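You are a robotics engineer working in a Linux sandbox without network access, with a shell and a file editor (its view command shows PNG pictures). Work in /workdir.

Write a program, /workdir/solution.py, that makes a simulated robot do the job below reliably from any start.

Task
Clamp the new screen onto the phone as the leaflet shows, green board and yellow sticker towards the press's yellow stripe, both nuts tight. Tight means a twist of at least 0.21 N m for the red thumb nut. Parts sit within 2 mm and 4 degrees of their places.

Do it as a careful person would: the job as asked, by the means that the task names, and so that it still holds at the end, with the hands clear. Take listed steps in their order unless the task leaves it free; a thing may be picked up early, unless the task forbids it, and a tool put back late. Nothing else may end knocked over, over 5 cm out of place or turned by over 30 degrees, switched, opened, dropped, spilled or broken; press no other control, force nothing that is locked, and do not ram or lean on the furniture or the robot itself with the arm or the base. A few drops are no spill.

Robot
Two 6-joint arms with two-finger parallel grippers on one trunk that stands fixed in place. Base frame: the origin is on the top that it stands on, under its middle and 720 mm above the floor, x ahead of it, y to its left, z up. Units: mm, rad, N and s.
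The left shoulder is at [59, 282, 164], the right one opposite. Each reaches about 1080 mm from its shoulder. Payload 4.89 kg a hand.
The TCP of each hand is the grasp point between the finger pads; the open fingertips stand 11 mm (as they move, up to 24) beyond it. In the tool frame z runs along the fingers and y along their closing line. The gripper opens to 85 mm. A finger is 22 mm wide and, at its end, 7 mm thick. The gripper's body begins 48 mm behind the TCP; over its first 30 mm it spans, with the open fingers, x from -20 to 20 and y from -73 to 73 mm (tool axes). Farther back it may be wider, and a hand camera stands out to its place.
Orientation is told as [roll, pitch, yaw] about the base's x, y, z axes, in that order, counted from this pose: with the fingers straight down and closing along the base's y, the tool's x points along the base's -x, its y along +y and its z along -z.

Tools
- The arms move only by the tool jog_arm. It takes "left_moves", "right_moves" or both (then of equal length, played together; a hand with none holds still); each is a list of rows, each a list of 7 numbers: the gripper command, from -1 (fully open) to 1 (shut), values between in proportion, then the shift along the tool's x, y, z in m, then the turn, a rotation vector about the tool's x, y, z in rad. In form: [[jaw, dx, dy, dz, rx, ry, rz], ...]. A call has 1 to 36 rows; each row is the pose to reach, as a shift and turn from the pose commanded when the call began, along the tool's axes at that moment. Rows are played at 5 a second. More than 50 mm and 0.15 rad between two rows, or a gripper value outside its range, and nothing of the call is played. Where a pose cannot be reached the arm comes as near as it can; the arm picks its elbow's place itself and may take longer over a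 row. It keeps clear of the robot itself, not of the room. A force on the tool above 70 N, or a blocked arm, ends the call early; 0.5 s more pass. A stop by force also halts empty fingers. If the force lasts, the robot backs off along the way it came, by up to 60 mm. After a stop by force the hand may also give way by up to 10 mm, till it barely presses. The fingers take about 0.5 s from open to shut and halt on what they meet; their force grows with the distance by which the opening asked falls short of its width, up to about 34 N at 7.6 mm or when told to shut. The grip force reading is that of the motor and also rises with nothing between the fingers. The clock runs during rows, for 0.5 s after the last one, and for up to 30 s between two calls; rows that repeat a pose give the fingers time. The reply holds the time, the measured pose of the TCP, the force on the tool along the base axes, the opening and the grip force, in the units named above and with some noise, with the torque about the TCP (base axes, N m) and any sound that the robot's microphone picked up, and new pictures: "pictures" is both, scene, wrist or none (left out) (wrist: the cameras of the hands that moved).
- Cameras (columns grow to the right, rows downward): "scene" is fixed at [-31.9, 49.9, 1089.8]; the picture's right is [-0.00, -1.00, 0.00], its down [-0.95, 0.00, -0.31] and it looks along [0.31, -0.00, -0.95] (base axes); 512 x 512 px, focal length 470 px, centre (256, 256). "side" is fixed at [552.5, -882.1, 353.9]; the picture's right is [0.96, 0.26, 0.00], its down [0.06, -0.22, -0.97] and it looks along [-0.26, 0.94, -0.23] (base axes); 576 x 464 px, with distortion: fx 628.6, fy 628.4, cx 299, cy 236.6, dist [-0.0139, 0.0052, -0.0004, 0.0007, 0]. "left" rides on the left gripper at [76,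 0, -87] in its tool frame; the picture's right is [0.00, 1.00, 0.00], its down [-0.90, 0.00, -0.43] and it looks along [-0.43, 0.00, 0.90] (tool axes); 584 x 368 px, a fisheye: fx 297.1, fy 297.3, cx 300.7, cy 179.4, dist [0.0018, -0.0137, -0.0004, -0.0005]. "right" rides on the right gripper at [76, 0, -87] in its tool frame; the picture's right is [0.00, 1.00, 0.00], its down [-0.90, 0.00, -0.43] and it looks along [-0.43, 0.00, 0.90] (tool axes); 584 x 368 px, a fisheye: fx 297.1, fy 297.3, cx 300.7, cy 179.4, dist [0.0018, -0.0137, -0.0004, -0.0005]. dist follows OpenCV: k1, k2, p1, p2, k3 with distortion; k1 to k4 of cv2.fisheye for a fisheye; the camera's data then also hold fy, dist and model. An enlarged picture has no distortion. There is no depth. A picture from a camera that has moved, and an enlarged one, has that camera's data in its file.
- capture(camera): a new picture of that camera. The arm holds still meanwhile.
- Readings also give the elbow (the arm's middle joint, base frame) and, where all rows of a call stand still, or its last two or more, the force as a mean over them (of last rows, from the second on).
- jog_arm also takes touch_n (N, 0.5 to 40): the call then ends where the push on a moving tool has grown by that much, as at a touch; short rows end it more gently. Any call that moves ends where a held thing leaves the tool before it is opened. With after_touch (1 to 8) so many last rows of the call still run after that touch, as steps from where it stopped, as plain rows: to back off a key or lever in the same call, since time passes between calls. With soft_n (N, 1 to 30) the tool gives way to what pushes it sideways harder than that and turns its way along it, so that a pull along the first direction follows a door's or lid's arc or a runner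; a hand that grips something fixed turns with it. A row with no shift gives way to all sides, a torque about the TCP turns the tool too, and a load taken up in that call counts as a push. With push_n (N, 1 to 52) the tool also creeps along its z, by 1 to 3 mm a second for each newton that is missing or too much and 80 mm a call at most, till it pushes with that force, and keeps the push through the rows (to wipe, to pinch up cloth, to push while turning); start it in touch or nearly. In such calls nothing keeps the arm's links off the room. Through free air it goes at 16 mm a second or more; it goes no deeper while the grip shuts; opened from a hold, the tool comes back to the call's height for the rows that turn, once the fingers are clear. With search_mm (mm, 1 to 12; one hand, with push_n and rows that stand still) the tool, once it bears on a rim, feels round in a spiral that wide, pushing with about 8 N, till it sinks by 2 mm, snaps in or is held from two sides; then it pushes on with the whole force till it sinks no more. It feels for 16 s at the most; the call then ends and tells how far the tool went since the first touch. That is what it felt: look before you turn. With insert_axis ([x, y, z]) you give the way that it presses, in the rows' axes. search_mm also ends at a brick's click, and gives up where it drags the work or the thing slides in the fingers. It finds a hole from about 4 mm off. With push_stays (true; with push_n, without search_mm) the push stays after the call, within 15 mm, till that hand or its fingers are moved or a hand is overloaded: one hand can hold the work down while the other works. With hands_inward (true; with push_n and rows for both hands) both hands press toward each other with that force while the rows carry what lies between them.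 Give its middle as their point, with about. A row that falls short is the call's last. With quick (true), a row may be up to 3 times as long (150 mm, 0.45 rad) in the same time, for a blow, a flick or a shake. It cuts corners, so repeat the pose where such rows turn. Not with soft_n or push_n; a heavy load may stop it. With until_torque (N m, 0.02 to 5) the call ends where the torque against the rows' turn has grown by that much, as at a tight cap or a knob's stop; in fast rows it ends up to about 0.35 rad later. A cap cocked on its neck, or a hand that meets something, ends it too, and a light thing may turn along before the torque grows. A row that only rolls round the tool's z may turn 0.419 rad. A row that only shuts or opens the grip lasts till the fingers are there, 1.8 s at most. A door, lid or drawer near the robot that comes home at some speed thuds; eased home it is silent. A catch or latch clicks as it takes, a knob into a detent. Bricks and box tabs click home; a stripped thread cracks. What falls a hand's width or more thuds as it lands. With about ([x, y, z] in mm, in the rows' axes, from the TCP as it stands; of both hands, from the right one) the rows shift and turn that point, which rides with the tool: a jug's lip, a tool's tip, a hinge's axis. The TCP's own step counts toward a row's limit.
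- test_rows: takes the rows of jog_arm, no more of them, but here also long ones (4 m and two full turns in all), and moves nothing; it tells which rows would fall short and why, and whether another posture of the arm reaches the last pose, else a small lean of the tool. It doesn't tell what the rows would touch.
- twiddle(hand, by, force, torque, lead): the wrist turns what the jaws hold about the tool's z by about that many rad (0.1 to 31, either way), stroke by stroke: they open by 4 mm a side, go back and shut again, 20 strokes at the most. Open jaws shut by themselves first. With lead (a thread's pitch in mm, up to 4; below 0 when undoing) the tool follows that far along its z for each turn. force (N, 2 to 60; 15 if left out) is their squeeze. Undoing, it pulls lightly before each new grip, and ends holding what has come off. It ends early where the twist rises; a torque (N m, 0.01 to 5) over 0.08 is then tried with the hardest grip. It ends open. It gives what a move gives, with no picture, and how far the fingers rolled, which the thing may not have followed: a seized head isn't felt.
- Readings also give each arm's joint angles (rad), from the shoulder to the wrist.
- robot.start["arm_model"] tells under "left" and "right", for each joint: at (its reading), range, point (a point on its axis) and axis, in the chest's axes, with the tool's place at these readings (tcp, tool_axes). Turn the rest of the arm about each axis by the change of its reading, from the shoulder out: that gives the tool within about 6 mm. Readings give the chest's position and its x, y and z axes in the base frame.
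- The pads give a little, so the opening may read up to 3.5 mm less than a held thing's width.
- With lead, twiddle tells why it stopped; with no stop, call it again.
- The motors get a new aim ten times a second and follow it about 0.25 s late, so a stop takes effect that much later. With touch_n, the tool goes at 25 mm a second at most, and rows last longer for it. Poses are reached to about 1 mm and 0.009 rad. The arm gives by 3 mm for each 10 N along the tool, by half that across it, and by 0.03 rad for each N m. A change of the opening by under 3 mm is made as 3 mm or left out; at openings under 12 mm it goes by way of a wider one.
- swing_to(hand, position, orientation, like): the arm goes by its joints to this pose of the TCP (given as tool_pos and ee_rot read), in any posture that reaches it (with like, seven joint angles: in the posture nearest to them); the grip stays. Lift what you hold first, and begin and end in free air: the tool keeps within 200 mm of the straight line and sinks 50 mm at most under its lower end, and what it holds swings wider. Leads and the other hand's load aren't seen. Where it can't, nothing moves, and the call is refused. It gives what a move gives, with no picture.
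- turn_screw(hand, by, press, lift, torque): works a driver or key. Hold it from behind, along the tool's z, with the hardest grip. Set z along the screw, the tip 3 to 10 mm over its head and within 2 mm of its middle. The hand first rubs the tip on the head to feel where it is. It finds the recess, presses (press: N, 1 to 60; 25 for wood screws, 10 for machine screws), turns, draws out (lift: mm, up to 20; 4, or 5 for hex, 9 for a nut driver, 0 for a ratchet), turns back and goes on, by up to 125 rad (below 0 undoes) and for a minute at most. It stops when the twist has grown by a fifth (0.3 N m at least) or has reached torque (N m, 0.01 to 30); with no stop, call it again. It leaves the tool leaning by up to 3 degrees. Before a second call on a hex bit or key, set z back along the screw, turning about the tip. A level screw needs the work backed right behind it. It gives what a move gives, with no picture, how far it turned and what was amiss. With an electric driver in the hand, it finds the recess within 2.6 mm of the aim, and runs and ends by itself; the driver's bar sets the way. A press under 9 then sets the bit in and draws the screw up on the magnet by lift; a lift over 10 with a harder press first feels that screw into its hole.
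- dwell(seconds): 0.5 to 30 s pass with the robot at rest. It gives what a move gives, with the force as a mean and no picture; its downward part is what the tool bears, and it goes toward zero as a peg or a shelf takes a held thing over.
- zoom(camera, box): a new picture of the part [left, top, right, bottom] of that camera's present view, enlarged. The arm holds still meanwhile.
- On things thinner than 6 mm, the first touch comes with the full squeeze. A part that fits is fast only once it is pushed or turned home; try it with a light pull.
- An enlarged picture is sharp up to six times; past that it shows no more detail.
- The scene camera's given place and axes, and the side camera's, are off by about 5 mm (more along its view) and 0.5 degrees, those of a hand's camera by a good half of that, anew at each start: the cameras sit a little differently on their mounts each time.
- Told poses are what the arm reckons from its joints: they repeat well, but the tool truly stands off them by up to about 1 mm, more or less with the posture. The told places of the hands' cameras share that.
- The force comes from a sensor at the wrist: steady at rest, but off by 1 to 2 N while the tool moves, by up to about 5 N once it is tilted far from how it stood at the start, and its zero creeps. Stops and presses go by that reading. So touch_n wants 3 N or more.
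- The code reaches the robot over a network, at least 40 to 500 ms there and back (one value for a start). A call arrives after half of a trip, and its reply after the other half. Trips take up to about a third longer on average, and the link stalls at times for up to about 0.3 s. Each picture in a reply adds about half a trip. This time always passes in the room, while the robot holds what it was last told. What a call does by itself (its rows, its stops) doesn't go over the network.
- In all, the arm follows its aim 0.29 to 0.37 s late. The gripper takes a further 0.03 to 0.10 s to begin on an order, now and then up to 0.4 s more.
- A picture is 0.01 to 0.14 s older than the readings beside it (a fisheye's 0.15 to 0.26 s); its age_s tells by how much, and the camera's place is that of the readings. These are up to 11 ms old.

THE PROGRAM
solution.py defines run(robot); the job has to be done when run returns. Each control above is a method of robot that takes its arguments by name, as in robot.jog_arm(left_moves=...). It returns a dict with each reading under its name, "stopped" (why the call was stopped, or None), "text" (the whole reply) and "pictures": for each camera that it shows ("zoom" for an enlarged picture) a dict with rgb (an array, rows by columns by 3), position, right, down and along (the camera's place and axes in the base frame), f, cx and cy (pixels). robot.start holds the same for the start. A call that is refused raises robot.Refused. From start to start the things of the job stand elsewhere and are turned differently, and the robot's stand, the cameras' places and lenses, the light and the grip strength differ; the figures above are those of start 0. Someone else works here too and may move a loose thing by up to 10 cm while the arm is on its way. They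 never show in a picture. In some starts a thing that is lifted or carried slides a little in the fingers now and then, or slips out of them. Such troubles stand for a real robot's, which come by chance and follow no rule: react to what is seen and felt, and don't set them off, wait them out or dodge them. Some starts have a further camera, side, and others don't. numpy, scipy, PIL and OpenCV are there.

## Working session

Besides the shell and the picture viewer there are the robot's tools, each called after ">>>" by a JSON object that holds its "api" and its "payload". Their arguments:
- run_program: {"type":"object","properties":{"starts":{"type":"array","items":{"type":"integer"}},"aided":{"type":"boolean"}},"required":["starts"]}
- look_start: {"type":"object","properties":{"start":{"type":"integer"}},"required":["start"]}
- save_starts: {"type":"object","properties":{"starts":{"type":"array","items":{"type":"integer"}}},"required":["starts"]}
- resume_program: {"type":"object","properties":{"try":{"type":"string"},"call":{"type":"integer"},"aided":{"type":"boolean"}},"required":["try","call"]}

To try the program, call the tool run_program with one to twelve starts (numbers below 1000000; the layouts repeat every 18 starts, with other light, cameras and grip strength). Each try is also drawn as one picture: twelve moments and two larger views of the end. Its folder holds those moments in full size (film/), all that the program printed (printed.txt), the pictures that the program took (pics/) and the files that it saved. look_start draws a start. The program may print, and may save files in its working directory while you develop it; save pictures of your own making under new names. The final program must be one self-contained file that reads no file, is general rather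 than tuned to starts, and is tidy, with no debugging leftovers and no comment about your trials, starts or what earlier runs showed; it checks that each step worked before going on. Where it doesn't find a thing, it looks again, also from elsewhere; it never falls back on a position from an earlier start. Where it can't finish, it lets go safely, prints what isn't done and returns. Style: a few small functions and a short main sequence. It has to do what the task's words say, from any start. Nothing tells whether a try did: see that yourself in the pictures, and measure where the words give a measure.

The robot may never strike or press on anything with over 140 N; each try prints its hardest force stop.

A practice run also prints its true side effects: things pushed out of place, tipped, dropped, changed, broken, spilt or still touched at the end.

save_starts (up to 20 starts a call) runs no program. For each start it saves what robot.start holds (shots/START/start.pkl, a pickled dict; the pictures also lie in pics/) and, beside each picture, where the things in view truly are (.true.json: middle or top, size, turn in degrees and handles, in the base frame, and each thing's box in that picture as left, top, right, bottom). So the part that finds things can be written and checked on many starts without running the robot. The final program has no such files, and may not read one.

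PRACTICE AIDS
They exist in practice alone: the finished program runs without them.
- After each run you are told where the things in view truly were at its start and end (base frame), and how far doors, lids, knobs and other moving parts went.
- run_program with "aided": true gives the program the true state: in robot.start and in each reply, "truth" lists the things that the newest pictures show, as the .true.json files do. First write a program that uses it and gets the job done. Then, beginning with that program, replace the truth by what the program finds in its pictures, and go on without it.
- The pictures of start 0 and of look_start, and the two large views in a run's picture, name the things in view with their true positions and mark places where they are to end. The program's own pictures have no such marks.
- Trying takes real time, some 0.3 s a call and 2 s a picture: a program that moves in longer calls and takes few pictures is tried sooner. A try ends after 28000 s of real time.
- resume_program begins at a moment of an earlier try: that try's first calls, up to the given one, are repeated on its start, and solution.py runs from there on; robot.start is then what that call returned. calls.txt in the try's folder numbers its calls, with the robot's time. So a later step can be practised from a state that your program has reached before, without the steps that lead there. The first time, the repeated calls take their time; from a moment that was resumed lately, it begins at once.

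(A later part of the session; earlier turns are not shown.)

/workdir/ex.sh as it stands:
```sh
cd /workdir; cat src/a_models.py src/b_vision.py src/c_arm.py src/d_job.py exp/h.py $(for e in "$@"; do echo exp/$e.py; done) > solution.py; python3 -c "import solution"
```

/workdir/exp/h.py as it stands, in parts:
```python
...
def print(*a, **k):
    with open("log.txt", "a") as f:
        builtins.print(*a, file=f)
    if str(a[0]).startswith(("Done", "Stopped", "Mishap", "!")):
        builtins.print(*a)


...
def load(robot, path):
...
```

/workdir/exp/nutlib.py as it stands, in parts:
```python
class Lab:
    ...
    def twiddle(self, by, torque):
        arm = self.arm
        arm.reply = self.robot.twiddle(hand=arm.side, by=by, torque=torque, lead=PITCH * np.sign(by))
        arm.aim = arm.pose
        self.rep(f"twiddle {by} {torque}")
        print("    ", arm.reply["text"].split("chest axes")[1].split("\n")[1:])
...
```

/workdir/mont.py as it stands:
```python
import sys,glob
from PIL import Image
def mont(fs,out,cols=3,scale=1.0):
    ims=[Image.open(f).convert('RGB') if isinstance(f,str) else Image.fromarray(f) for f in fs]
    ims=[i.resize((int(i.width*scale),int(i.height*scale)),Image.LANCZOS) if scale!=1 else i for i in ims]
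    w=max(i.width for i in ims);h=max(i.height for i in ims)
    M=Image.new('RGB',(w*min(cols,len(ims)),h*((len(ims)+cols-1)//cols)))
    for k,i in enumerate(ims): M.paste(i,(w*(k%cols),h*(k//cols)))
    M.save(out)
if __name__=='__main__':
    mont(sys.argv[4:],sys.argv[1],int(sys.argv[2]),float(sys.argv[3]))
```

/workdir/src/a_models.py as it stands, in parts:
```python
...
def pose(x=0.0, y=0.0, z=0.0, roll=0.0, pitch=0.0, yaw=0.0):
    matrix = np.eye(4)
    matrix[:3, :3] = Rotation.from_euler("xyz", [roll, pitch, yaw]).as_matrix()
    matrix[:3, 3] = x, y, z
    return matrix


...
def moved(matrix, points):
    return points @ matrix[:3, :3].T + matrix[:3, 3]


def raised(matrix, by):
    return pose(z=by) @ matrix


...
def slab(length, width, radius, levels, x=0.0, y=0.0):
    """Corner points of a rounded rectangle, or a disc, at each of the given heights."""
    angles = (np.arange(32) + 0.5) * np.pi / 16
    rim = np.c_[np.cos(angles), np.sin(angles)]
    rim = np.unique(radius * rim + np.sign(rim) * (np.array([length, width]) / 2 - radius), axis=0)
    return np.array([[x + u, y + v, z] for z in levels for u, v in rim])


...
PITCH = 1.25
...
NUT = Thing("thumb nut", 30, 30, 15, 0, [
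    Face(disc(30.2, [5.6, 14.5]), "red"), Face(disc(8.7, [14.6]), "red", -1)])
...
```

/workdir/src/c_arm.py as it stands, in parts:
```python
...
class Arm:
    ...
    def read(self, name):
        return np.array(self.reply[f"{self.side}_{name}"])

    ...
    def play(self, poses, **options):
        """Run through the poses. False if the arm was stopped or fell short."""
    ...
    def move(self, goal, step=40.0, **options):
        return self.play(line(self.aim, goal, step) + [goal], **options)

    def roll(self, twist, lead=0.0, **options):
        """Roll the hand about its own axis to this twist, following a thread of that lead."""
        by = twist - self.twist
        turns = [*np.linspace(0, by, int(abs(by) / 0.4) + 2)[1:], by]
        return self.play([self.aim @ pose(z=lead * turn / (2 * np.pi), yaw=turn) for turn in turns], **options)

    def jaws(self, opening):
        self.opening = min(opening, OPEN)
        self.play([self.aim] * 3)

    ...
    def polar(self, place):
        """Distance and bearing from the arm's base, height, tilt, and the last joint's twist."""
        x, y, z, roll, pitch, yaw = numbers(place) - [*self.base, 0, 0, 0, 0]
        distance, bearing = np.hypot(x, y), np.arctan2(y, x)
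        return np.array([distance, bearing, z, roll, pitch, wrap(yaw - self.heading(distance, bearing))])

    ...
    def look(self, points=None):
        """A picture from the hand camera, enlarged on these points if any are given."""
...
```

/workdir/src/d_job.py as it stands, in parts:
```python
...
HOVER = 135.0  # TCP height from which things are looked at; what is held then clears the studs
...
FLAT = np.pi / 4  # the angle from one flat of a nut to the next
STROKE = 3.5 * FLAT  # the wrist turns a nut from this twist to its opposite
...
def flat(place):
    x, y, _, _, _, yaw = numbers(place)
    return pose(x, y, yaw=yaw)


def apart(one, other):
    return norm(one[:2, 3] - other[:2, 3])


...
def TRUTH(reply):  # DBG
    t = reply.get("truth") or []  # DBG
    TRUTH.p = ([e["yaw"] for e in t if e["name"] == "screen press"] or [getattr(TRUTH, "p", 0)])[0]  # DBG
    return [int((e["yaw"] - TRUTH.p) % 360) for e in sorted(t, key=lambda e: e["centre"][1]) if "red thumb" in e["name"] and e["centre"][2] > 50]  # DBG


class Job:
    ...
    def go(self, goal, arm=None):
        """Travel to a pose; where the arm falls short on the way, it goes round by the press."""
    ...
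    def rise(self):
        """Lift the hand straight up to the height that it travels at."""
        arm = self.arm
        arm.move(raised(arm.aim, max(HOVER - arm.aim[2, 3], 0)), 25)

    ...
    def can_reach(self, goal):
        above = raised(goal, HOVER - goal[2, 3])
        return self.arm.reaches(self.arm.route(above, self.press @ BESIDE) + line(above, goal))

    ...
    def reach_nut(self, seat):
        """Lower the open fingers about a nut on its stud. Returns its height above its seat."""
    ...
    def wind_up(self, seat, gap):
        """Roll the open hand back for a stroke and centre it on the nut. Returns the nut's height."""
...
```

```bash
cd /workdir; grep -E "turn|RAMP|Done|Stop|state|heard" runs/045_start15/log.txt | cut -c1-330
```

```text
state /workdir/runs/041_start15/state_9.pkl 400
  turn -86.0 0.29 1.6 0.72 [178, 79] [87, 79] 2/3/1 3/3/1 3/3/1 2/3/1 2/3/2 2/2/3 2/3/1 3/4/1 2/3/1 2/3/3 3/3/1 1/4/4 2/3/1 2/3/1 2/2/3 2/4/1 2/3/1 2/3/1 2/2/4 1/4/1
  turn 86.0 0.29 1.6 0.43 [87, 79] [87, 348] 3/5/2 3/3/1 3/3/1 3/3/1 2/3/1 3/6/1 2/3/1 3/3/1 3/3/0 4/3/1 3/3/1 3/3/3 1/3/1 3/3/1 3/3/0 5/3/0 4/3/1 5/3/0 3/3/0 5/4/0
  turn -86.0 0.29 1.63 0.25 [88, 348] [357, 19] 6/3/1 4/3/2 8/3/1 5/3/0 2/1/1 2/4/1 6/8/2 10/3/1 5/5/2 6/4/1 8/-1/2 2/1/1 8/8/3 13/11/6 8/6/7 8/1/3! 12/7/6! -9/-3/2! 6/7/11! 16/-0/3! 9/-4/2! 11/-1/3!
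  turn 86.0 0.29 1.55 0.39 [335, 23] [335, 330] 13/4/1 19/3/0 13/4/2 17/4/1 17/4/0 18/4/1 16/2/3 20/3/0 20/4/1 16/3/0 16/5/1 18/0/1 20/5/2 21/2/2 21/3/2 20/4/2 27/-0/3 21/1/1 15/3/0 11/2/0 9/0/3 28/3/1 26/3/0 26/-0/1 23/0/1 22/0/0 16/3/1 18/0/0 16/3/1 14/2/1 11/3/1 11/2/0 7/3/1 1/3/1 30/3/1
  turn -86.0 0.29 0.43 0.21 [335, 330] [335, 330] 21/2/2 19/3/1 18/3/2 9/2/2 -11/-0/0 -2/2/1 34/3/1
  turn 86.0 0.29 0.12 0.3 [335, 330] [335, 324] 20/7/2 32/5/2
  turn -86.0 0.29 0.46 0.17 [335, 324] [335, 324] 14/4/2 13/3/1 16/3/1 5/4/1 7/4/1 -10/2/2 16/2/4 44/5/2
RAMP -86.0 335 -41/336 -44/336 -17/336 -34/337 -34/337 -36/337 -12/338 -10/339
RAMP 86.0 324 -22/326 -8/329
Done
```

```bash
cd /workdir && cat > exp/t2.py <<'E'


V = {}


def dang(a, b):
    return (a - b + 180) % 360 - 180


def turn_nut(self, seat):
    arm = self.arm
    gap = self.wind_up(seat, self.reach_nut(seat))
    r = self.robot.dwell(seconds=0.5)
    zero, f0 = r[f"{arm.side}_torque"][2], np.array(r[f"{arm.side}_contact_force"])
    before = TRUTH(r)
    k = int(seat[0, 3] > 0)
    if V.get("twiddle"):
        arm.reply = self.robot.twiddle(hand=arm.side, by=V["twiddle"], torque=0.3, lead=PITCH, force=V.get("force", 15))
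        arm.aim = arm.pose
        print("  turn", k, round(gap, 2), before, TRUTH(arm.reply), arm.reply["fingers rolled"], arm.reply["strokes"], str(arm.reply["stopped"])[:100])
        return bool(arm.reply["stopped"])
    if V.get("dz"):
        arm.move(raised(arm.aim, V["dz"]))
    arm.jaws(0)
    arm.move(raised(arm.aim, -V.get("down", 1.5)))
    felt, tight = 0.0, 0.3
    log = []
    if V.get("smooth"):
        n = int(V.get("span", 1.6) / V["smooth"])
        turns = -V["smooth"] * np.arange(1, n + 1)
        t0 = arm.twist
        free = arm.play([arm.aim @ pose(z=PITCH * t / (2 * np.pi), yaw=t) for t in turns], until_torque=0.3)
        felt = arm.read("torque")[2] - zero
        log.append(f"{free} {felt:.2f} w{arm.read('gripper_width')} {arm.read('contact_force') - f0}")
        felt = 0 if free else 1
    while not V.get("smooth") and felt < tight and arm.twist > STROKE - V.get("span", 1.57):
        f = arm.read("contact_force") - f0
        shift = np.zeros(3)
        if V.get("null"):
            shift = ((f - [0, 0, V.get("push", 3)]) * [0.1, 0.1, 0.2]).clip(-0.3, 0.3) * [1, 1, 2]
        turn = -(0.04 if felt > 0.1 else 0.08)
        arm.play([pose(*shift) @ arm.aim @ pose(z=PITCH * turn / (2 * np.pi), yaw=turn)] * 2)
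        felt = arm.read("torque")[2] - zero
        f = arm.read("contact_force") - f0
        t = TRUTH(arm.reply)
        log.append(f"{felt * 100:.0f}/{f[2]:.0f}/{norm(f[:2]):.0f}/{(arm.read('gripper_width') - 29) * 10:.0f}" + ("" if abs(dang(t[1 - k], before[1 - k])) < 3 else "!"))
    arm.jaws(NUT.width + 12)
    print("  turn", k, round(STROKE - arm.twist, 2), round(gap, 2), before, TRUTH(arm.reply), " ".join(log))
    return felt >= tight and gap < 1.5


def loosen(job):
    arm = job.arm
    for _, seat in job.placed[:-3:-1]:
        job.wind_up(seat, job.reach_nut(seat))
        arm.roll(STROKE - 4 * FLAT)
        k = int(seat[0, 3] > 0); y0 = TRUTH(arm.reply)[k]; z0 = job.robot.dwell(seconds=0.5)[f"{arm.side}_torque"][2]
        arm.jaws(0); arm.move(raised(arm.aim, -1.5)); out = []
        for _ in range(30):
            arm.roll(arm.twist + 0.03); y = TRUTH(arm.reply)[k]
            out.append(f"{(arm.read('torque')[2] - z0) * 100:.0f}/{dang(y, y0)}")
            if abs(dang(y, y0)) > 5: break
        arm.roll(STROKE, PITCH)
        arm.jaws(42)
        print("RAMP", k, " ".join(out[-8:]), "->", TRUTH(arm.reply))


def tighten(job):
    for v in VARIANTS:
        V.clear(); V.update(v)
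        print("VAR", v)
        firm = 0
        order = job.placed[:-3:-1] if not V.get("rev") else job.placed[-2:]
        for _, seat in order * 5:
            firm = firm + 1 if job.turn_nut(seat) else 0
            if firm == 4:
                break
        loosen(job)


Job.turn_nut, Job.tighten = turn_nut, tighten
E
cat > exp/v.py <<'E'

VARIANTS = [dict(null=True, push=12, down=4), dict(smooth=0.1), dict(twiddle=1.6, force=60), dict(smooth=0.3, span=1.81), dict(null=True, push=12, down=4), dict(null=True)]
E
bash ex.sh t2 v
```

```text
(no output)
```

>>> {"api": "resume_program", "payload": {"try": "041_start15", "call": 400, "aided": true}}

```text
start 15: the program ran to its end; ended at 2860 s after 1298 calls; force stops 0; side effects: none; picture: runs/046_start15/film.png
truly, at the start (base frame, mm): red press pad middle [210.0, 303.0, 3.0], turned -73.0 degrees; white phone body middle [381.0, 252.0, 4.0], turned -22.0 degrees; new phone screen middle [419.0, -8.0, 10.0], turned -96.0 degrees; blue press pad middle [147.0, -187.0, 3.0], turned 90.0 degrees; gold pressure bar middle [325.0, 61.0, 5.0], turned -91.0 degrees; white collar middle [136.0, 71.0, 5.0], turned -17.0 degrees; white collar middle [403.0, -213.0, 5.0], turned 106.0 degrees; red thumb nut middle [405.0, 100.0, 8.0], turned 127.0 degrees; red thumb nut middle [327.0, -115.0, 8.0], turned 65.0 degrees; screen press leaflet middle [574.0, 10.0, 133.0], turned -90.0 degrees; black thumb nut middle [373.0, -330.0, 8.0], turned -90.0 degrees; small white monitor middle [455.0, -435.0, 43.0], turned -90.0 degrees; black thumb nut middle [315.0, -330.0, 8.0], turned -90.0 degrees; monitor rest middle [455.0, -435.0, 9.0], turned -90.0 degrees; short orange spacer middle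 [380.0, -407.0, 10.0], turned -90.0 degrees; gold board clamp middle [255.0, -330.0, 4.0], turned -90.0 degrees
truly, at the end (base frame, mm): blue press pad middle [205.0, 4.0, 35.0], turned 92.0 degrees; gold pressure bar middle [205.0, 4.0, 43.0], turned -88.0 degrees; white collar middle [207.0, -82.0, 53.0], turned 167.0 degrees; white collar middle [204.0, 90.0, 53.0], turned 180.0 degrees; red thumb nut middle [208.0, -82.0, 65.0], turned 91.0 degrees; red thumb nut middle [202.0, 90.0, 65.0], turned 102.0 degrees
Done
```

```bash
cd /workdir; grep -E "VAR|turn|RAMP|Done|Stop|state|heard" runs/046_start15/log.txt | grep -v "KEY.*asked" | cut -c1-380
```

```text
state /workdir/runs/045_start15/state_9.pkl 400
VAR {'null': True, 'push': 12, 'down': 4}
  turn 0 1.59 0.73 [178, 79] [87, 79] 2/12/3/-15 2/11/2/-15 -2/15/5/-15 1/10/2/-15 1/13/2/-15 2/10/2/-15 1/14/5/-15 0/11/1/-15 2/12/2/-15 -2/11/2/-15 3/13/2/-15 1/11/2/-15 1/14/2/-15 -2/12/2/-15 1/13/2/-15 1/10/1/-15 1/12/2/-15 2/13/1/-15 2/11/1/-15 2/13/2/-15
  turn 1 1.6 0.34 [87, 79] [87, 349] 4/12/1/11 4/12/2/11 3/12/1/11 3/10/1/11 1/11/2/11 4/12/1/11 4/12/2/11 3/12/1/11 3/12/1/11 3/12/2/11 3/10/1/11 4/12/1/11 4/12/2/11 3/12/3/11 4/9/1/11 5/12/1/11 5/12/1/11 3/13/4/11 5/9/1/11 4/11/1/11
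  turn 0 1.6 0.47 [87, 349] [3, 13] 2/11/3/-8 7/14/4/-15 8/10/2/-15 5/11/2/-15 8/13/2/-15 10/10/2/-15 4/13/2/-15 7/13/2/-15 3/12/2/-15 8/13/3/-15 5/8/1/-15 7/7/1/-15 1/8/1/-15 9/10/2/-15 4/16/3/-8 9/13/2/-8 13/12/2/-8 4/19/8/-8! 13/-1/5/-8! 8/3/5/-15! 10/22/15/-15!
  turn 1 1.59 0.39 [8, 20] [53, 288] 4/14/4/-8! 5/6/3/-8! 6/13/4/-8! 3/6/4/-8! 4/12/1/-8! 6/11/2/-8! 4/14/4/-8! 10/13/1/-8! 10/6/2/-8! 8/14/4/-8! 7/8/1/-8! 14/11/2/-8! 0/10/1/-8! 17/21/6/-8! 14/5/4/-8! 11/16/5/-8! 13/4/3/-8! 12/6/0/-8! 7/12/1/-8! 17/17/4/-8! 9/9/1/-8! 17/15/3/-8! 9/20/7/-8! 23/14/3/-8!
  turn 0 1.59 0.39 [60, 304] [11, 314] 4/5/1/4! 6/13/4/11! 5/16/4/11! 6/4/2/11! 5/12/1/4! -2/9/1/4! 7/0/2/1! -4/8/1/-5! 5/9/2/-8! 11/10/1/-15! 11/20/6/-15! 9/8/1/-15! 17/1/2/-8! 9/14/3/-8! 12/10/2/-8! 17/20/7/-8! 13/10/2/-8! 17/9/2/-8! 18/11/4/-8! 11/10/2/-8! 17/13/3/-8! 23/9/1/-5! 16/15/5/-5! 14/10/2/-5! 9/-3/6/-2! 15/11/8/-2! 14/2/2/-2!
  turn 1 1.6 0.21 [11, 314] [91, 248] -12/3/1/1! -4/-0/2/-5! -7/16/6/-15! 11/-0/5/-15! 16/0/2/-15! 9/10/3/-15! 18/-0/1/-15! 13/9/2/-8! 8/0/5/-8! 16/8/1/-8! 18/20/6/-8! 17/1/1/-8! 5/-0/3/-8! 13/9/5/-8! 17/5/2/-8! 12/9/3/-8! 10/15/6/-8! 12/0/3/-8! 17/13/6/-8! 21/-0/6/-8! 14/7/5/-15! 1/-0/1/-15! 1/2/2/-15! 3/0/1/-15! 0/4/2/-15! -1/3/2/-15! 3/6/1/-15!
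  turn 0 1.6 0.4 [151, 264] [61, 310] 0/11/4/4! 1/13/5/4! 0/12/2/4! 2/10/1/4! 1/10/2/4! 2/13/2/4! -5/12/3/4! 3/7/2/4! 5/10/1/4! 1/14/2/4! -1/10/1/4! 5/7/2/4! 2/10/1/4! 0/15/3/4! 1/7/3/4! 5/14/2/4! 2/12/2/4! 3/2/4/4! 2/6/2/4! 6/8/2/4!
  turn 1 1.6 0.03 [61, 310] [143, 238] 2/10/1/4! 2/5/1/4! 0/11/1/1! -4/11/1/-8! 5/3/1/-15! 5/10/2/-15! 14/-0/2/-15! 9/11/5/-15! 5/14/2/-15! 7/2/5/-8! 22/0/1/-8! 6/11/4/-8! 9/13/6/-15! 7/8/4/-15! 9/-1/4/-15! 9/12/6/-15! -6/-0/6/-15! -6/1/1/-15! 1/-0/0/-15! 0/4/3/-15! 3/4/2/-15!
  turn 0 0.59 0.26 [60, 188] [23, 188] 14/1/1/-5 18/-1/2/-8 18/4/5/-8 19/1/5/-8 15/6/7/-8 12/6/7/-8 17/3/3/-8 21/2/3/-8 22/2/4/-8 24/2/3/-5 22/1/4/-5 16/1/3/-2 17/1/1/-2 33/4/4/1
  turn 1 0.15 0.74 [23, 188] [23, 188] -10/9/2/-8 47/9/0/-8
RAMP 0 -2/2 1/2 3/2 -9/2 -16/3 -20/4 -20/5 -18/7 -> [182, 188]
RAMP 1 -38/0 -44/0 -47/0 -41/0 -41/0 -38/0 -37/0 -37/0 -> [182, 188]
VAR {'smooth': 0.1}
  turn 0 1.6 0.44 [182, 188] [90, 188] True 0.04 w27.5 [-1.3 -5.3  7. ]
  turn 1 0.15 0.66 [90, 188] [90, 188] False -0.04 w28.2 [-0.3 -0.6  0.3]
  turn 0 0.94 0.34 [90, 188] [37, 188] False -0.25 w27.5 [ 1.1  0.1 -0.3]
  turn 1 0.14 0.81 [37, 188] [37, 188] False -0.03 w28.2 [ 0.  -0.6  1.2]
  turn 0 0.23 0.17 [37, 188] [33, 188] False -0.31 w27.5 [-0.1  0.   0.3]
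RAMP 0 -24/1 -24/2 -11/4 -21/5 -17/7 -> [212, 188]
RAMP 1 -38/0 -56/0 -49/0 -46/0 -43/0 -39/1 -41/1 -27/1 -> [212, 189]
VAR {'twiddle': 1.6, 'force': 60}
  turn 0 0.67 [212, 189] [121, 188] 1.606 2 None
  turn 1 0.93 [121, 188] [121, 189] 0.14 2 the twist at the wrist rose to the torque asked for
  turn 0 0.58 [121, 189] [45, 189] 1.606 2 None
  turn 1 0.76 [45, 189] [45, 189] 0.122 2 the twist at the wrist rose to the torque asked for
  turn 0 0.35 [45, 189] [36, 189] 0.0 2 the twist at the wrist rose to the torque asked for
  turn 1 0.82 [36, 189] [36, 189] 0.122 2 the twist at the wrist rose to the torque asked for
  turn 0 0.12 [36, 189] [31, 189] 0.14 2 the twist at the wrist rose to the torque asked for
RAMP 0 -18/1 -19/3 -20/5 -9/6 -> [211, 189]
RAMP 1 -41/0 -52/0 -48/0 -46/0 -44/0 -31/0 -41/0 -30/0 -> [211, 189]
VAR {'smooth': 0.3, 'span': 1.81}
  turn 0 1.8 0.74 [211, 189] [109, 189] True 0.02 w29.4 [-2.3 -5.   4.2]
  turn 1 0.2 0.67 [109, 189] [109, 189] False -0.07 w28.8 [1.  0.  0.1]
  turn 0 1.78 0.5 [109, 189] [34, 189] False -0.06 w27.5 [-1.7  0.2  1.4]
  turn 1 0.19 0.71 [34, 189] [34, 189] False -0.04 w28.8 [0.1 0.5 0.1]
  turn 0 0.35 -0.0 [34, 189] [23, 189] False -0.47 w28.2 [ 0.9 -0.7  0.1]
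RAMP 0 -7/1 -2/1 8/1 -6/2 -19/2 -33/3 -30/4 -17/6 -> [181, 189]
RAMP 1 -29/0 -47/0 -42/0 -45/0 -44/0 -44/0 -39/0 -35/0 -> [181, 189]
VAR {'null': True, 'push': 12, 'down': 4}
  turn 0 1.59 0.63 [181, 189] [88, 189] 1/16/5/-8 0/11/2/-8 1/12/3/-8 2/13/1/-8 2/10/2/-8 3/14/4/-8 2/11/2/-8 3/12/4/-8 2/11/2/-8 1/14/2/-8 4/12/4/-8 2/12/2/-8 3/11/2/-8 4/12/3/-8 4/14/1/-8 2/11/2/-8 4/10/2/-8 4/15/4/-8 2/11/2/-8 4/13/3/-8
  turn 1 0.11 0.84 [88, 189] [88, 189] 17/8/0/-15 45/6/1/-8
  turn 0 1.03 0.25 [88, 189] [30, 189] 3/11/4/-15 6/11/3/-15 5/14/2/-15 4/11/1/-15 8/11/1/-15 8/14/2/-15 10/10/2/-15 15/14/2/-15 13/10/2/-15 13/14/3/-15 15/11/3/-15 18/13/2/-15 17/11/2/-15 16/11/3/-15 22/10/1/-15 23/14/2/-15 23/9/3/-15 34/12/3/-8
  turn 1 0.07 0.99 [30, 189] [30, 189] 30/9/2/-15
  turn 0 0.23 0.11 [30, 189] [30, 189] 0/10/2/1 -7/7/2/-5 31/8/5/-15
RAMP 0 -26/1 -12/3 -18/5 -20/6 -> [210, 189]
RAMP 1 -4/0 -25/0 -40/0 -42/0 -44/0 -40/0 -39/0 -36/1 -> [211, 190]
VAR {'null': True}
  turn 0 1.59 0.76 [211, 190] [121, 190] 0/3/4/4 -2/3/2/4 2/3/1/4 -1/3/2/4 1/2/3/4 1/3/1/4 3/3/1/4 2/3/1/1 3/3/1/1 0/2/3/1 3/4/1/1 2/3/1/1 0/3/1/1 3/4/1/1 3/1/1/1 2/2/3/1 2/3/1/1 2/3/1/1 3/2/1/1 2/4/2/1
  turn 1 0.12 0.77 [121, 190] [121, 190] 28/3/4/-15 43/3/0/-8
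  turn 0 1.6 0.42 [121, 190] [42, 190] 2/3/1/4 3/3/1/4 2/3/1/4 3/3/1/4 2/3/0/4 2/3/1/4 4/3/1/4 4/3/2/4 5/4/1/4 4/2/4/1 4/3/1/1 5/6/2/1 6/4/2/1 8/0/3/1 5/3/0/-2 8/3/0/-8 10/3/0/-8 13/3/0/-8 11/5/1/-15 18/-0/1/-15 16/2/1/-15 13/3/0/-15
  turn 1 0.08 1.09 [42, 190] [42, 190] 43/4/1/-15
  turn 0 0.23 0.14 [42, 190] [30, 190] 17/2/1/-15 24/6/1/-15 23/4/2/-15 23/4/1/-15 35/-0/1/-15
  turn 1 0.07 0.68 [30, 190] [30, 190] 30/1/3/-15
  turn 0 0.28 0.12 [30, 190] [28, 190] 9/3/1/1 1/3/3/-5 26/4/1/-15 34/0/1/-15
RAMP 0 -8/4 -4/5 -6/5 1/5 4/5 -3/5 -26/5 -23/7 -> [179, 190]
RAMP 1 -5/0 -22/0 -37/0 -51/0 -45/0 -42/0 -40/0 -37/0 -> [179, 190]
Done
```

```bash
cd /workdir && grep "saved 9" runs/041_start*/log.txt; cat > exp/v.py <<'E'

VARIANTS = [dict(), dict(twiddle=1.6, force=60), dict(null=True)]
E
bash ex.sh t2 v
```

```text
runs/041_start10/log.txt:saved 9 at call 498
runs/041_start15/log.txt:saved 9 at call 400
runs/041_start4/log.txt:saved 9 at call 445
runs/041_start5/log.txt:saved 9 at call 401
runs/041_start7/log.txt:saved 9 at call 455
runs/041_start9/log.txt:saved 9 at call 537
```

>>> {"api": "resume_program", "payload": {"try": "041_start5", "call": 401, "aided": true}}

```text
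start 5: the program ran to its end; ended at 1839 s after 637 calls; force stops 0; side effects: none; picture: runs/047_start5/film.png
truly, at the start (base frame, mm): red press pad middle [101.0, 166.0, 3.0], turned -79.0 degrees; white phone body middle [276.0, 273.0, 4.0], turned 94.0 degrees; new phone screen middle [465.0, 82.0, 10.0], turned -89.0 degrees; blue press pad middle [96.0, -140.0, 3.0], turned 51.0 degrees; gold pressure bar middle [382.0, 198.0, 5.0], turned -87.0 degrees; white collar middle [437.0, -107.0, 5.0], turned -117.0 degrees; white collar middle [325.0, -216.0, 5.0], turned -153.0 degrees; red thumb nut middle [361.0, -59.0, 8.0], turned 80.0 degrees; red thumb nut middle [368.0, 52.0, 8.0], turned 159.0 degrees; screen press leaflet middle [614.0, -3.0, 133.0], turned -92.0 degrees; black thumb nut middle [423.0, -280.0, 8.0], turned -90.0 degrees; small white monitor middle [505.0, -385.0, 43.0], turned -90.0 degrees; black thumb nut middle [365.0, -280.0, 8.0], turned -90.0 degrees; short orange spacer middle [430.0, -357.0, 10.0], turned -90.0 degrees; monitor rest middle [505.0, -385.0, 9.0], turned -90.0 degrees; gold board clamp middle [305.0, -280.0, 4.0], turned -90.0 degrees
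truly, at the end (base frame, mm): red press pad middle [268.0, 57.0, 19.0], turned -91.0 degrees; white phone body middle [268.0, 58.0, 26.0], turned -91.0 degrees; new phone screen middle [269.0, 58.0, 30.0], turned -91.0 degrees; blue press pad middle [268.0, 57.0, 35.0], turned 89.0 degrees; gold pressure bar middle [269.0, 58.0, 43.0], turned -91.0 degrees; white collar middle [267.0, -28.0, 53.0], turned 109.0 degrees; white collar middle [270.0, 144.0, 52.0], turned -78.0 degrees; red thumb nut middle [269.0, 144.0, 65.0], turned 38.0 degrees; red thumb nut middle [267.0, -28.0, 65.0], turned 89.0 degrees
Done
```

```bash
cd /workdir; grep -E "VAR|turn|RAMP|Done|Stop|state|heard" runs/047_start5/log.txt | grep -v "KEY.*asked" | sed -E 's#/-?[0-9]+/[0-9]+/-?[0-9]+##g' | cut -c1-380
```

```text
state /workdir/runs/041_start5/state_9.pkl 401
VAR {}
  turn 0 1.59 0.76 [162, 55] [71, 55] 2 -1 1 1 1 2 2 2 2 2 2 1 1 2 2 1 2 1 2 1
  turn 1 1.6 0.18 [71, 55] [71, 325] -1 1 0 2 2 2 3 3 1 3 3 3 3 5 6 5 3 5 4 5
  turn 0 1.11 0.27 [71, 325] [26, 324] 7 4 0 -6 8 15 14 10 11 20 11 16 20 18 19 24 22 26 22 27 33
  turn 1 0.23 0.07 [26, 324] [26, 314] 21 20 21 25 31
  turn 0 0.39 0.29 [26, 314] [23, 314] 4 1 -9 27 28 40
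  turn 1 0.27 0.13 [23, 314] [23, 312] -1 -9 25 30
RAMP 0 4/1 5/1 -15/1 -29/1 -39/2 -30/4 -39/5 -19/7 -> [178, 308]
RAMP 1 0/-1 -1/-1 4/-3 1/-7 -> [178, 102]
VAR {'twiddle': 1.6, 'force': 60}
  turn 0 0.77 [178, 102] [87, 102] 1.606 2 None
  turn 1 0.6 [87, 102] [87, 10] 1.606 2 None
  turn 0 0.54 [87, 10] [13, 16] 1.606 2 None
  turn 1 0.4 [33, 16] [37, 317] 0.803 2 the twist at the wrist rose to the torque asked for
  turn 0 0.4 [37, 317] [34, 317] 0.14 2 the twist at the wrist rose to the torque asked for
  turn 1 0.12 [34, 317] [34, 312] 0.157 2 the twist at the wrist rose to the torque asked for
  turn 0 0.34 [34, 312] [30, 312] 0.157 2 the twist at the wrist rose to the torque asked for
RAMP 0 6/3 2/3 9/3 7/3 -9/3 -25/3 -25/5 -24/6 -> [179, 305]
RAMP 1 5/0 2/2 1/3 3/4 0/6 -> [179, 121]
VAR {'null': True}
  turn 0 1.59 0.75 [179, 121] [88, 121] 3 3 3 2 1 4 2 1 2 1 2 2 2 2 3 3 2 2 2 2
  turn 1 1.6 0.69 [88, 121] [88, 29] 5 4 3 3 3 3 4 5 4 4 3 4 4 4 3 4 3 3 4 4
  turn 0 1.59 0.39 [88, 29] [13, 39] 4 3 3 4 2 5 3 5 3 7 6 3 8 9 9 4 9 7 10 16!
  turn 1 1.6 0.23 [24, 39] [39, 325] 2! 2! 3! -1! 2! 2! 2! 1! 1! 4! 7! 6! 14! 10! 8! 0! -6! 10! 11! 11! 14! 14!
  turn 0 0.48 0.3 [39, 325] [19, 325] 6 16 11 17 19 15 19 22 24 30
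  turn 1 0.2 -0.08 [19, 325] [19, 317] 25 28 26 33
  turn 0 0.51 0.48 [19, 317] [17, 317] 14 12 7 3 -2 -7 29 33
  turn 1 0.23 0.2 [17, 317] [17, 315] -4 10 30
RAMP 0 7/0 5/0 -4/0 -24/0 -24/1 -28/3 -16/4 -22/6 -> [180, 309]
RAMP 1 1/1 -4/3 -6/5 -5/7 -> [180, 129]
Done
```

```bash
cd /workdir && cat > exp/t3.py <<'E'


V = {}


def dang(a, b):
    return (a - b + 180) % 360 - 180


def turn_nut(self, seat):
    arm = self.arm
    gap = self.wind_up(seat, self.reach_nut(seat))
    r = self.robot.dwell(seconds=0.5)
    zero, f0 = r[f"{arm.side}_torque"][2], np.array(r[f"{arm.side}_contact_force"])
    before = TRUTH(r)
    k = int(seat[0, 3] > 0)
    arm.jaws(0)
    arm.move(raised(arm.aim, -V.get("down", 1.5)))
    felt, tight = 0.0, V.get("tight", 0.3)
    log, last = [], before
    while felt < tight and arm.twist > STROKE - V.get("span", 5.0):
        f = arm.read("contact_force") - f0
        shift = ((f - [0, 0, V.get("push", 3)]) * [0.07, 0.07, 0.15]).clip(-0.3, 0.3) * V.get("null", 1)
        turn = -(0.05 if felt > 0.15 else V.get("step", 0.12))
        arm.play([pose(*shift) @ arm.aim @ pose(z=PITCH * turn / (2 * np.pi), yaw=turn)] * 2)
        felt = arm.read("torque")[2] - zero
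        t = TRUTH(arm.reply)
        log.append(f"{felt * 100:.0f}" + ("" if abs(dang(t[1 - k], last[1 - k])) < 2 else "!"))
        last = t
    arm.jaws(NUT.width + 12)
    print("  turn", k, round(STROKE - arm.twist, 2), round(gap, 2), before, TRUTH(arm.reply), " ".join(log))
    return felt >= tight and gap < 1.5


def back(job, seat, by, ramp=False):
    arm = job.arm
    job.wind_up(seat, job.reach_nut(seat))
    arm.roll(STROKE - by)
    k = int(seat[0, 3] > 0); y0 = TRUTH(arm.reply)[k]; z0 = job.robot.dwell(seconds=0.5)[f"{arm.side}_torque"][2]
    arm.jaws(0); arm.move(raised(arm.aim, -1.5)); out = []
    for _ in range(30 * ramp):
        arm.roll(arm.twist + 0.03); y = TRUTH(arm.reply)[k]
        out.append(f"{(arm.read('torque')[2] - z0) * 100:.0f}/{dang(y, y0)}")
        if abs(dang(y, y0)) > 5: break
    arm.roll(STROKE, PITCH)
    arm.jaws(42)
    print("RAMP", k, " ".join(out[-6:]), "->", TRUTH(arm.reply))


def tighten(job):
    for n, v in enumerate(VARIANTS):
        V.clear(); V.update(v)
        print("VAR", v)
        seats = [s for _, s in job.placed[:-3:-1]]
        if V.get("rev"):
            seats = seats[::-1]
        if V.get("lift"):
            back(job, seats[1], V["lift"])
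        for seat in seats:
            for _ in range(2):
                if job.turn_nut(seat): break
        firm = 0
        for seat in seats * 3:
            firm = firm + 1 if job.turn_nut(seat) else 0
            if firm == 2:
                break
        back(job, seats[0], np.pi * 1.1, True); back(job, seats[1], np.pi * 0.75, True)


Job.turn_nut, Job.tighten = turn_nut, tighten
E
cat > exp/v.py <<'E'

VARIANTS = [dict(lift=2.4), dict(), dict(rev=True, lift=2.4), dict(rev=True), dict(lift=2.4)]
E
bash ex.sh t3 v
```

```text
(no output)
```

>>> {"api": "resume_program", "payload": {"try": "041_start15", "call": 400, "aided": true}}

```text
start 15: the program ran to its end; ended at 2242 s after 973 calls; force stops 0; side effects: none; picture: runs/048_start15/film.png
truly, at the start (base frame, mm): red press pad middle [210.0, 303.0, 3.0], turned -73.0 degrees; white phone body middle [381.0, 252.0, 4.0], turned -22.0 degrees; new phone screen middle [419.0, -8.0, 10.0], turned -96.0 degrees; blue press pad middle [147.0, -187.0, 3.0], turned 90.0 degrees; gold pressure bar middle [325.0, 61.0, 5.0], turned -91.0 degrees; white collar middle [136.0, 71.0, 5.0], turned -17.0 degrees; white collar middle [403.0, -213.0, 5.0], turned 106.0 degrees; red thumb nut middle [405.0, 100.0, 8.0], turned 127.0 degrees; red thumb nut middle [327.0, -115.0, 8.0], turned 65.0 degrees; screen press leaflet middle [574.0, 10.0, 133.0], turned -90.0 degrees; black thumb nut middle [373.0, -330.0, 8.0], turned -90.0 degrees; small white monitor middle [455.0, -435.0, 43.0], turned -90.0 degrees; black thumb nut middle [315.0, -330.0, 8.0], turned -90.0 degrees; monitor rest middle [455.0, -435.0, 9.0], turned -90.0 degrees; short orange spacer middle [380.0, -407.0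, 10.0], turned -90.0 degrees; gold board clamp middle [255.0, -330.0, 4.0], turned -90.0 degrees
truly, at the end (base frame, mm): blue press pad middle [218.0, 4.0, 35.0], turned 95.0 degrees; gold pressure bar middle [218.0, 5.0, 43.0], turned -85.0 degrees; white collar middle [224.0, -81.0, 53.0], turned 168.0 degrees; white collar middle [210.0, 91.0, 53.0], turned 174.0 degrees; red thumb nut middle [225.0, -81.0, 65.0], turned 82.0 degrees; red thumb nut middle [211.0, 91.0, 65.0], turned 79.0 degrees
Done
```

```bash
cd /workdir; grep -E "VAR|turn|RAMP|Done|Stop|state|heard" $(ls -d runs/*_start15 | tail -1)/log.txt | grep -v "KEY.*asked" | cut -c1-300
```

```text
state /workdir/runs/045_start15/state_9.pkl 400
VAR {'lift': 2.4}
RAMP 1  -> [178, 217]
  turn 0 2.91 0.46 [178, 217] [12, 217] 4 4 4 4 4 4 4 4 4 3 3 4 4 4 4 4 1 5 6 11 9 21 13 24 28 31
  turn 1 5.07 1.06 [12, 217] [32, 314] 3 5 4 4 5 4 6 5 4 6 6 6 6 8 8 7 7 6 7 5 7 7 4 5! 6! 2! 6! 4 6 5 2 7 6 7 15 10 3 11 18 2 18 21 15 26
  turn 1 0.36 0.22 [32, 314] [33, 314] -3 10 36
  turn 0 0.29 0.29 [33, 314] [30, 314] -10 28 36
  turn 1 0.29 0.17 [30, 314] [30, 313] 6 19 46
RAMP 0 -26/0 -30/1 -36/2 -19/4 -15/5 -32/7 -> [222, 313]
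RAMP 1 -10/2 -7/4 -3/5 -7/7 -> [222, 89]
VAR {}
  turn 0 3.34 0.69 [222, 89] [32, 89] 3 3 3 3 2 2 3 4 3 3 2 3 0 4 3 3 3 1 3 3 3 3 3 4 11 17 12 23 30
  turn 1 2.63 0.67 [32, 89] [50, 313] 3 5 5 5 4! 3! 2! 1 2 2 3 4 1 3 8 3 5 1 6 12 4 34
  turn 0 2.57 0.25 [50, 313] [355, 330] 6 10 13 12 6 14 15 14 13 9 5 -5! -9 10 27 27 22 12 21 12 11 15 8 -10 30
  turn 1 0.16 0.14 [359, 330] [1, 322] 24! 45
RAMP 0 -1/0 4/0 -13/1 -3/3 -16/4 0/6 -> [132, 325]
RAMP 1 -5/3 -5/5 -2/6 -> [132, 101]
VAR {'rev': True, 'lift': 2.4}
RAMP 0  -> [269, 101]
  turn 1 2.64 0.67 [269, 101] [269, 313] 2 2 5 4 5 5 5 5 5 5 5 5 3 5 4 5 5 6 3 2 4 41
  turn 0 3.82 1.07 [269, 313] [51, 314] 1 3 3 2 2 2 2 3 2 1 3 2 1 1 2 3 0 2 -3 1 -1 2 4 1 0 5 1 3 6 7 22 29 33
  turn 1 0.28 -0.14 [51, 314] [51, 313] 4 27 46
  turn 0 0.12 0.31 [51, 313] [52, 314] 32
RAMP 1 -10/0 -25/0 -24/1 -30/3 -29/4 -15/6 -> [52, 148]
RAMP 0 1/0 -1/0 -3/0 -5/2 -5/4 -5/6 -> [181, 148]
VAR {'rev': True}
  turn 1 4.69 0.58 [181, 148] [158, 233] 3 3 3 4 2 3 4 5 4 4 3 3 4 3 4 3 4 3 3 3 3 4 4 4 5 4 3 1 2 2 5 9 5 8! -12! -2! -5! 2! 30
  turn 0 0.69 0.71 [159, 158] [156, 164] -5 -10 15 18 14 20! 31
  turn 1 0.56 0.61 [156, 164] [156, 164] 24 24 20 17 13 5 48
  turn 0 0.46 0.65 [156, 164] [156, 164] 17 15 13 -1 49
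RAMP 1 -33/0 -38/0 -33/0 -24/0 -24/0 -30/0 -> [157, 164]
RAMP 0 -11/4 -28/4 -28/4 -29/4 -22/4 -23/5 -> [162, 164]
VAR {'lift': 2.4}
RAMP 1  -> [162, 164]
  turn 0 0.23 0.67 [162, 164] [162, 164] 6 35
  turn 1 0.51 0.64 [162, 164] [162, 164] 23 17 14 6 27 50
  turn 0 0.23 0.37 [162, 164] [163, 165] 5 34
  turn 1 0.46 0.83 [163, 165] [162, 164] 22 18 12 8 30
RAMP 0 -18/4 -13/4 -12/4 -10/4 -2/4 -2/4 -> [168, 164]
RAMP 1 -18/1 -22/1 -12/1 -20/1 -18/1 -17/1 -> [167, 164]
Done
```

```bash
cd /workdir && python3 - <<'E'
import re,glob
for f in sorted(glob.glob('runs/041_start*/log.txt'))+sorted(glob.glob('runs/03[012]*/log.txt')):
    out=[]
    for l in open(f):
        m=re.match(r'  turn (\S+) (\S+) (\S+) (\S+) \[(\d+), (\d+)\] \[(\d+), (\d+)\] (.*)',l)
        if m:
            k=int(float(m[1])>0); a=int(m[5+k]); b=int(m[7+k]); g=float(m[4])
            out.append(f"{'-+'[k]}{a}>{b} g{g:.2f} ph{(g-a/288)%1.25:.2f} T{m[9].split()[-1].split('/')[0]}")
    if out: print(f,'\n   ',' | '.join(out[:8]))
E
```

```text
runs/041_start10/log.txt 
    -156>65 g0.78 ph0.24 T5 | +183>93 g0.72 ph0.08 T8 | -65>21 g0.38 ph0.15 T40 | +93>62 g0.44 ph0.12 T44 | -21>19 g0.46 ph0.39 T39 | +62>58 g-0.05 ph0.98 T44
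runs/041_start15/log.txt 
    -178>87 g0.55 ph1.18 T3 | +79>348 g0.43 ph0.16 T4 | -88>356 g0.24 ph1.18 T-4 | +13>299 g0.25 ph0.20 T33 | -357>357 g0.31 ph0.32 T42 | +300>237 g0.18 ph0.39 T11 | -60>38 g0.18 ph1.22 T46 | +285>193 g-0.10 ph0.16 T9
runs/041_start4/log.txt 
    -200>108 g0.83 ph0.14 T2 | +328>237 g0.60 ph0.71 T10 | -108>45 g0.51 ph0.14 T36 | +237>221 g0.42 ph0.85 T47 | -45>42 g0.34 ph0.18 T43 | +222>219 g0.44 ph0.92 T50
runs/041_start5/log.txt 
    -162>70 g0.90 ph0.34 T2 | +56>324 g0.27 ph0.08 T5 | -71>27 g0.32 ph0.07 T33 | +324>312 g0.03 ph0.16 T34 | -27>25 g0.15 ph0.06 T34 | +312>308 g-0.20 ph1.22 T36
runs/041_start7/log.txt 
    -44>312 g0.79 ph0.64 T2 | +146>54 g0.38 ph1.12 T4 | -313>222 g0.51 ph0.67 T9 | +55>18 g0.19 ph1.25 T33 | -222>220 g-0.01 ph0.47 T36 | +18>17 g-0.21 ph0.98 T38 | -220>216 g0.11 ph0.60 T34
runs/041_start9/log.txt 
    -359>268 g0.82 ph0.82 T5 | +156>64 g0.67 ph0.13 T9 | -269>220 g0.49 ph0.81 T39 | +64>37 g0.21 ph1.24 T37 | -220>219 g0.25 ph0.74 T43 | +37>35 g0.24 ph0.11 T44
runs/032_start3/log.txt 
    -263>172 g0.80 ph1.14 T4 | +188>97 g0.56 ph1.16 T10 | -172>136 g0.21 ph0.86 T33 | +97>77 g0.11 ph1.02 T34 | -136>132 g0.49 ph0.02 T45 | +77>75 g-0.04 ph0.94 T34
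```

```bash
cd /workdir && python3 - <<'E'
import json,pickle,glob
T=json.load(open('shots/15/pics/000_scene.true.json'))
print({k:(v if k!='things' else '') for k,v in T.items()})
for t in T['things']:
    if 'red thumb' in t['name'] or 'press' ==t['name'][-5:] or 'collar' in t['name']: print(t)
c,st=pickle.load(open('runs/048_start15/state_9.pkl','rb'))
for t in st['arms'][st['arm']]['reply'].get('truth',[]): print(t)
E
ls runs/048_start15/pics | tail -4; ls runs/046_start15/pics | tail -4; ls runs/048_start15/film
```

```text
{'time_s': 0.0, 'things': ''}
{'name': 'white collar', 'centre': [136.0, 71.0, 5.0], 'size': [22.0, 22.0, 9.0], 'yaw': -17.0, 'tilt': 0, 'foot_top_z': [0.0, 9.0], 'box': [206, 273, 216, 283]}
{'name': 'white collar', 'centre': [403.0, -213.0, 5.0], 'size': [22.0, 22.0, 9.0], 'yaw': 106.0, 'tilt': 0, 'foot_top_z': [0.0, 9.0], 'box': [363, 353, 374, 363]}
{'name': 'red thumb nut', 'centre': [405.0, 100.0, 8.0], 'size': [30.0, 30.0, 15.0], 'yaw': 127.0, 'tilt': 0, 'foot_top_z': [0.0, 15.0], 'box': [311, 218, 325, 232]}
{'name': 'red thumb nut', 'centre': [327.0, -115.0, 8.0], 'size': [30.0, 30.0, 15.0], 'yaw': 65.0, 'tilt': 0, 'foot_top_z': [0.0, 15.0], 'box': [313, 320, 328, 334]}
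996_zoom.json
996_zoom.png
999_zoom.json
999_zoom.png
984_zoom.json
984_zoom.png
987_zoom.json
987_zoom.png
00_754s.png
01_837s.png
02_931s.png
03_1035s.png
04_1151s.png
05_1280s.png
06_1347s.png
07_1494s.png
08_1656s.png
09_1837s.png
10_2043s.png
11_2242s.pngTraceback (most recent call last):
  File "<stdin>", line 6, in <module>
FileNotFoundError: [Errno 2] No such file or directory: 'runs/048_start15/state_9.pkl'
```

```bash
cd /workdir && ls runs/048_start15/pics/*.png | sed 's#.*/##' | sort -n | tail -8 | tr '\n' ' '; grep -E "seated|  nut " runs/048_start15/log.txt | tail -12; F=$(ls runs/048_start15/pics/*zoom.png | sed 's#.*/##' | sort -n | tail -6 | sed 's#^#runs/048_start15/pics/#'); python3 mont.py v/a.png 3 0.8 $F
```

```text
1329_zoom.png 1332_zoom.png 1348_zoom.png 1349_zoom.png 1352_zoom.png 1395_zoom.png 1396_zoom.png 1399_zoom.png   seated [-0.19 -0.21 0.82 | 0.19 -0.39 -0.00] 0.78
  nut [0.29 0.25 0.67 | 0.01 0.01 87.84] 0.76 0.82
  seated [-0.26 0.17 0.86 | 0.03 -0.11 -0.00] 0.81
  nut [0.44 0.02 0.64 | 0.00 0.00 -92.24] 0.79 0.86
  seated [0.04 -0.22 0.47 | 0.21 -0.51 -0.00] 0.78
  nut [0.05 0.27 0.37 | 0.00 0.01 87.82] 0.76 0.47
  seated [-0.05 0.09 0.81 | -0.00 -0.29 0.00] 0.81
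  nut [0.20 0.34 0.83 | -0.00 0.00 -92.19] 0.76 0.81
  seated [-0.08 -0.28 0.72 | 0.21 -0.29 -0.00] 0.78
  nut [0.18 0.11 0.68 | 0.00 0.01 87.74] 0.74 0.72
  seated [-0.22 0.11 0.79 | 0.05 -0.19 -0.00] 0.81
  nut [0.44 0.31 0.55 | -0.00 0.00 -93.91] 0.69 0.79
```

View /workdir/v/a.png

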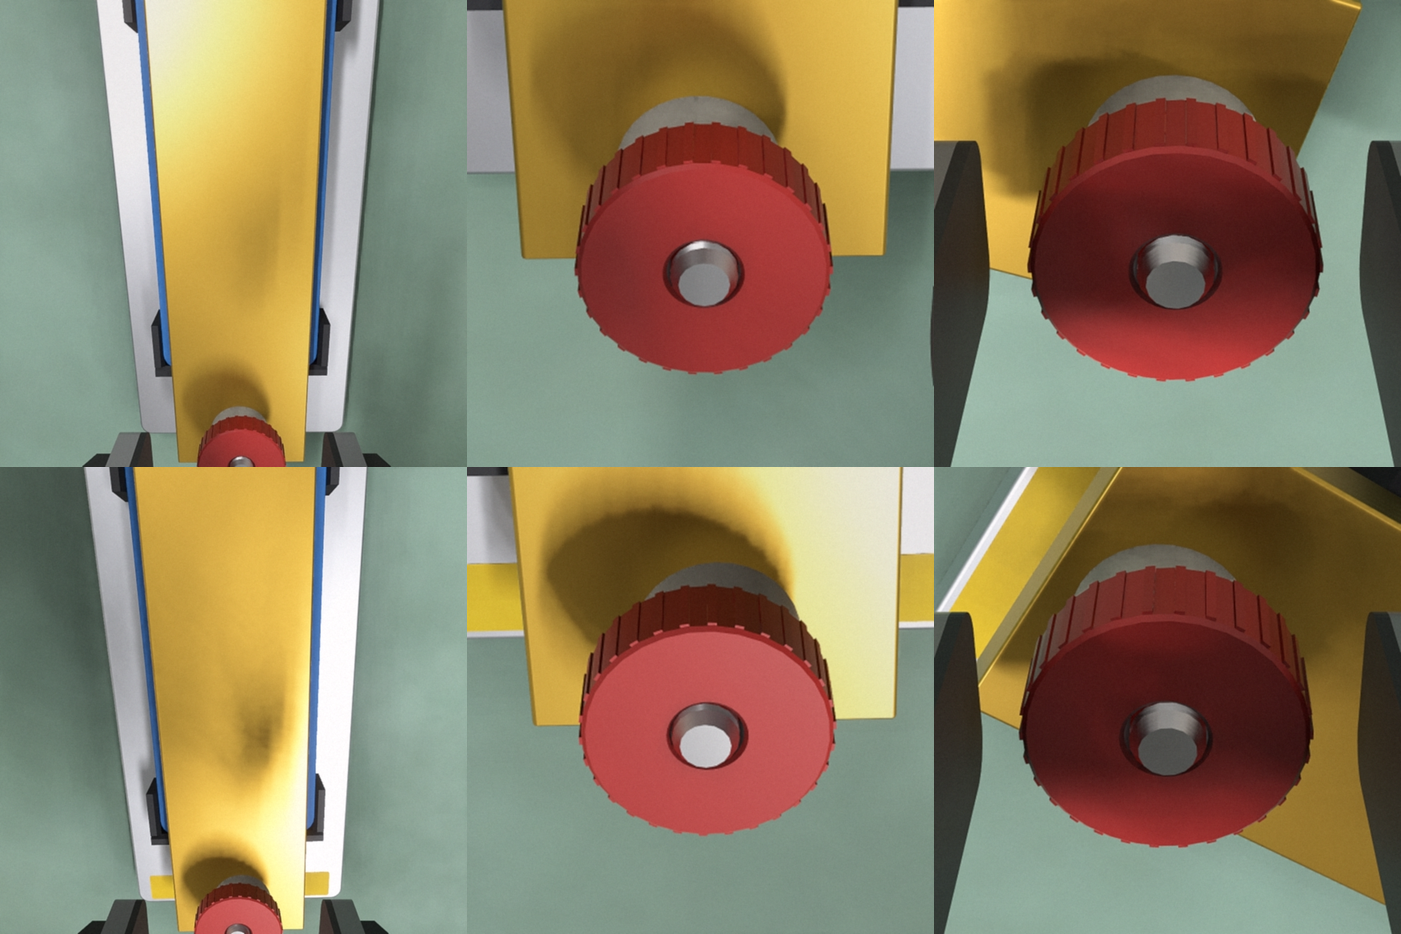

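```bash
cd /workdir && ls runs/041_start*/pics/000_side.png; for s in 4 7 9 10; do grep -m1 "  grip" runs/041_start$s/log.txt; done; cat > exp/t4.py <<'E'


def stack(job):
    r = job.robot.capture(camera="scene")
    print("STACK", [(e["name"].split()[-1], e["foot_top_z"], e["tilt"], e["yaw"]) for e in r["truth"] if apart(pose(*e["centre"]), job.press) < 100 and e["centre"][2] > 15])


def side(job, seat):
    arm = job.arm
    job.rise()
    target = job.press @ seat @ pose(z=-4)
    for yaw in (np.pi / 2, -np.pi / 2):
        turn = target @ pose(yaw=yaw) @ pose(pitch=-0.85)
        hand = turn @ pose(z=105)
        if abs(arm.polar(target @ pose(yaw=yaw))[5]) < 2.4 and job.can_reach(hand):
            break
    job.go(flat(target @ pose(yaw=yaw)) @ pose(z=HOVER + 20))
    arm.move(hand)
    arm.look(moved(target, slab(40, 40, 0, [-22, 22])))
    print("SIDE", job.robot.count)
    arm.move(flat(target @ pose(yaw=yaw)) @ pose(z=HOVER + 20))


def tighten(job):
    seats = [s for _, s in job.placed[:-3:-1]]
    V.update(tight=0.35)
    for a, b in ((1, 0), (0, 1)):
        for _ in range(3):
            back(job, seats[b], 5.4)
        for _ in range(3):
            if job.turn_nut(seats[a]): break
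        job.turn_nut(seats[a])
        side(job, seats[a]); stack(job)
        back(job, seats[a], 0.9, True)
        job.turn_nut(seats[a])
        if a == 1:
            for _ in range(5):
                if job.turn_nut(seats[b]): break
            job.turn_nut(seats[a]); job.turn_nut(seats[b])
            side(job, seats[a]); side(job, seats[b]); stack(job)


Job.tighten = tighten
E
bash ex.sh t3 t4
```

```text
runs/041_start1/pics/000_side.png
runs/041_start10/pics/000_side.png
runs/041_start12/pics/000_side.png
runs/041_start15/pics/000_side.png
runs/041_start4/pics/000_side.png
runs/041_start5/pics/000_side.png
runs/041_start7/pics/000_side.png
runs/041_start9/pics/000_side.png
  grip [0.44 0.23 -21.11 | -0.04 0.07 0.02] 55.6 33.4 [ 0.2 -0.7 -0.3]
  grip [0.11 0.34 -21.57 | 0.04 0.22 0.14] 56.2 22.7 [-0.3 -0.3  2.4]
  grip [0.28 0.44 -21.60 | -0.12 0.10 179.86] 55.5 30.7 [-0.3  0.   3.3]
  grip [-0.14 -0.06 -21.69 | -0.06 0.02 -0.15] 55.6 29.2 [0.5 0.  2.9]
```

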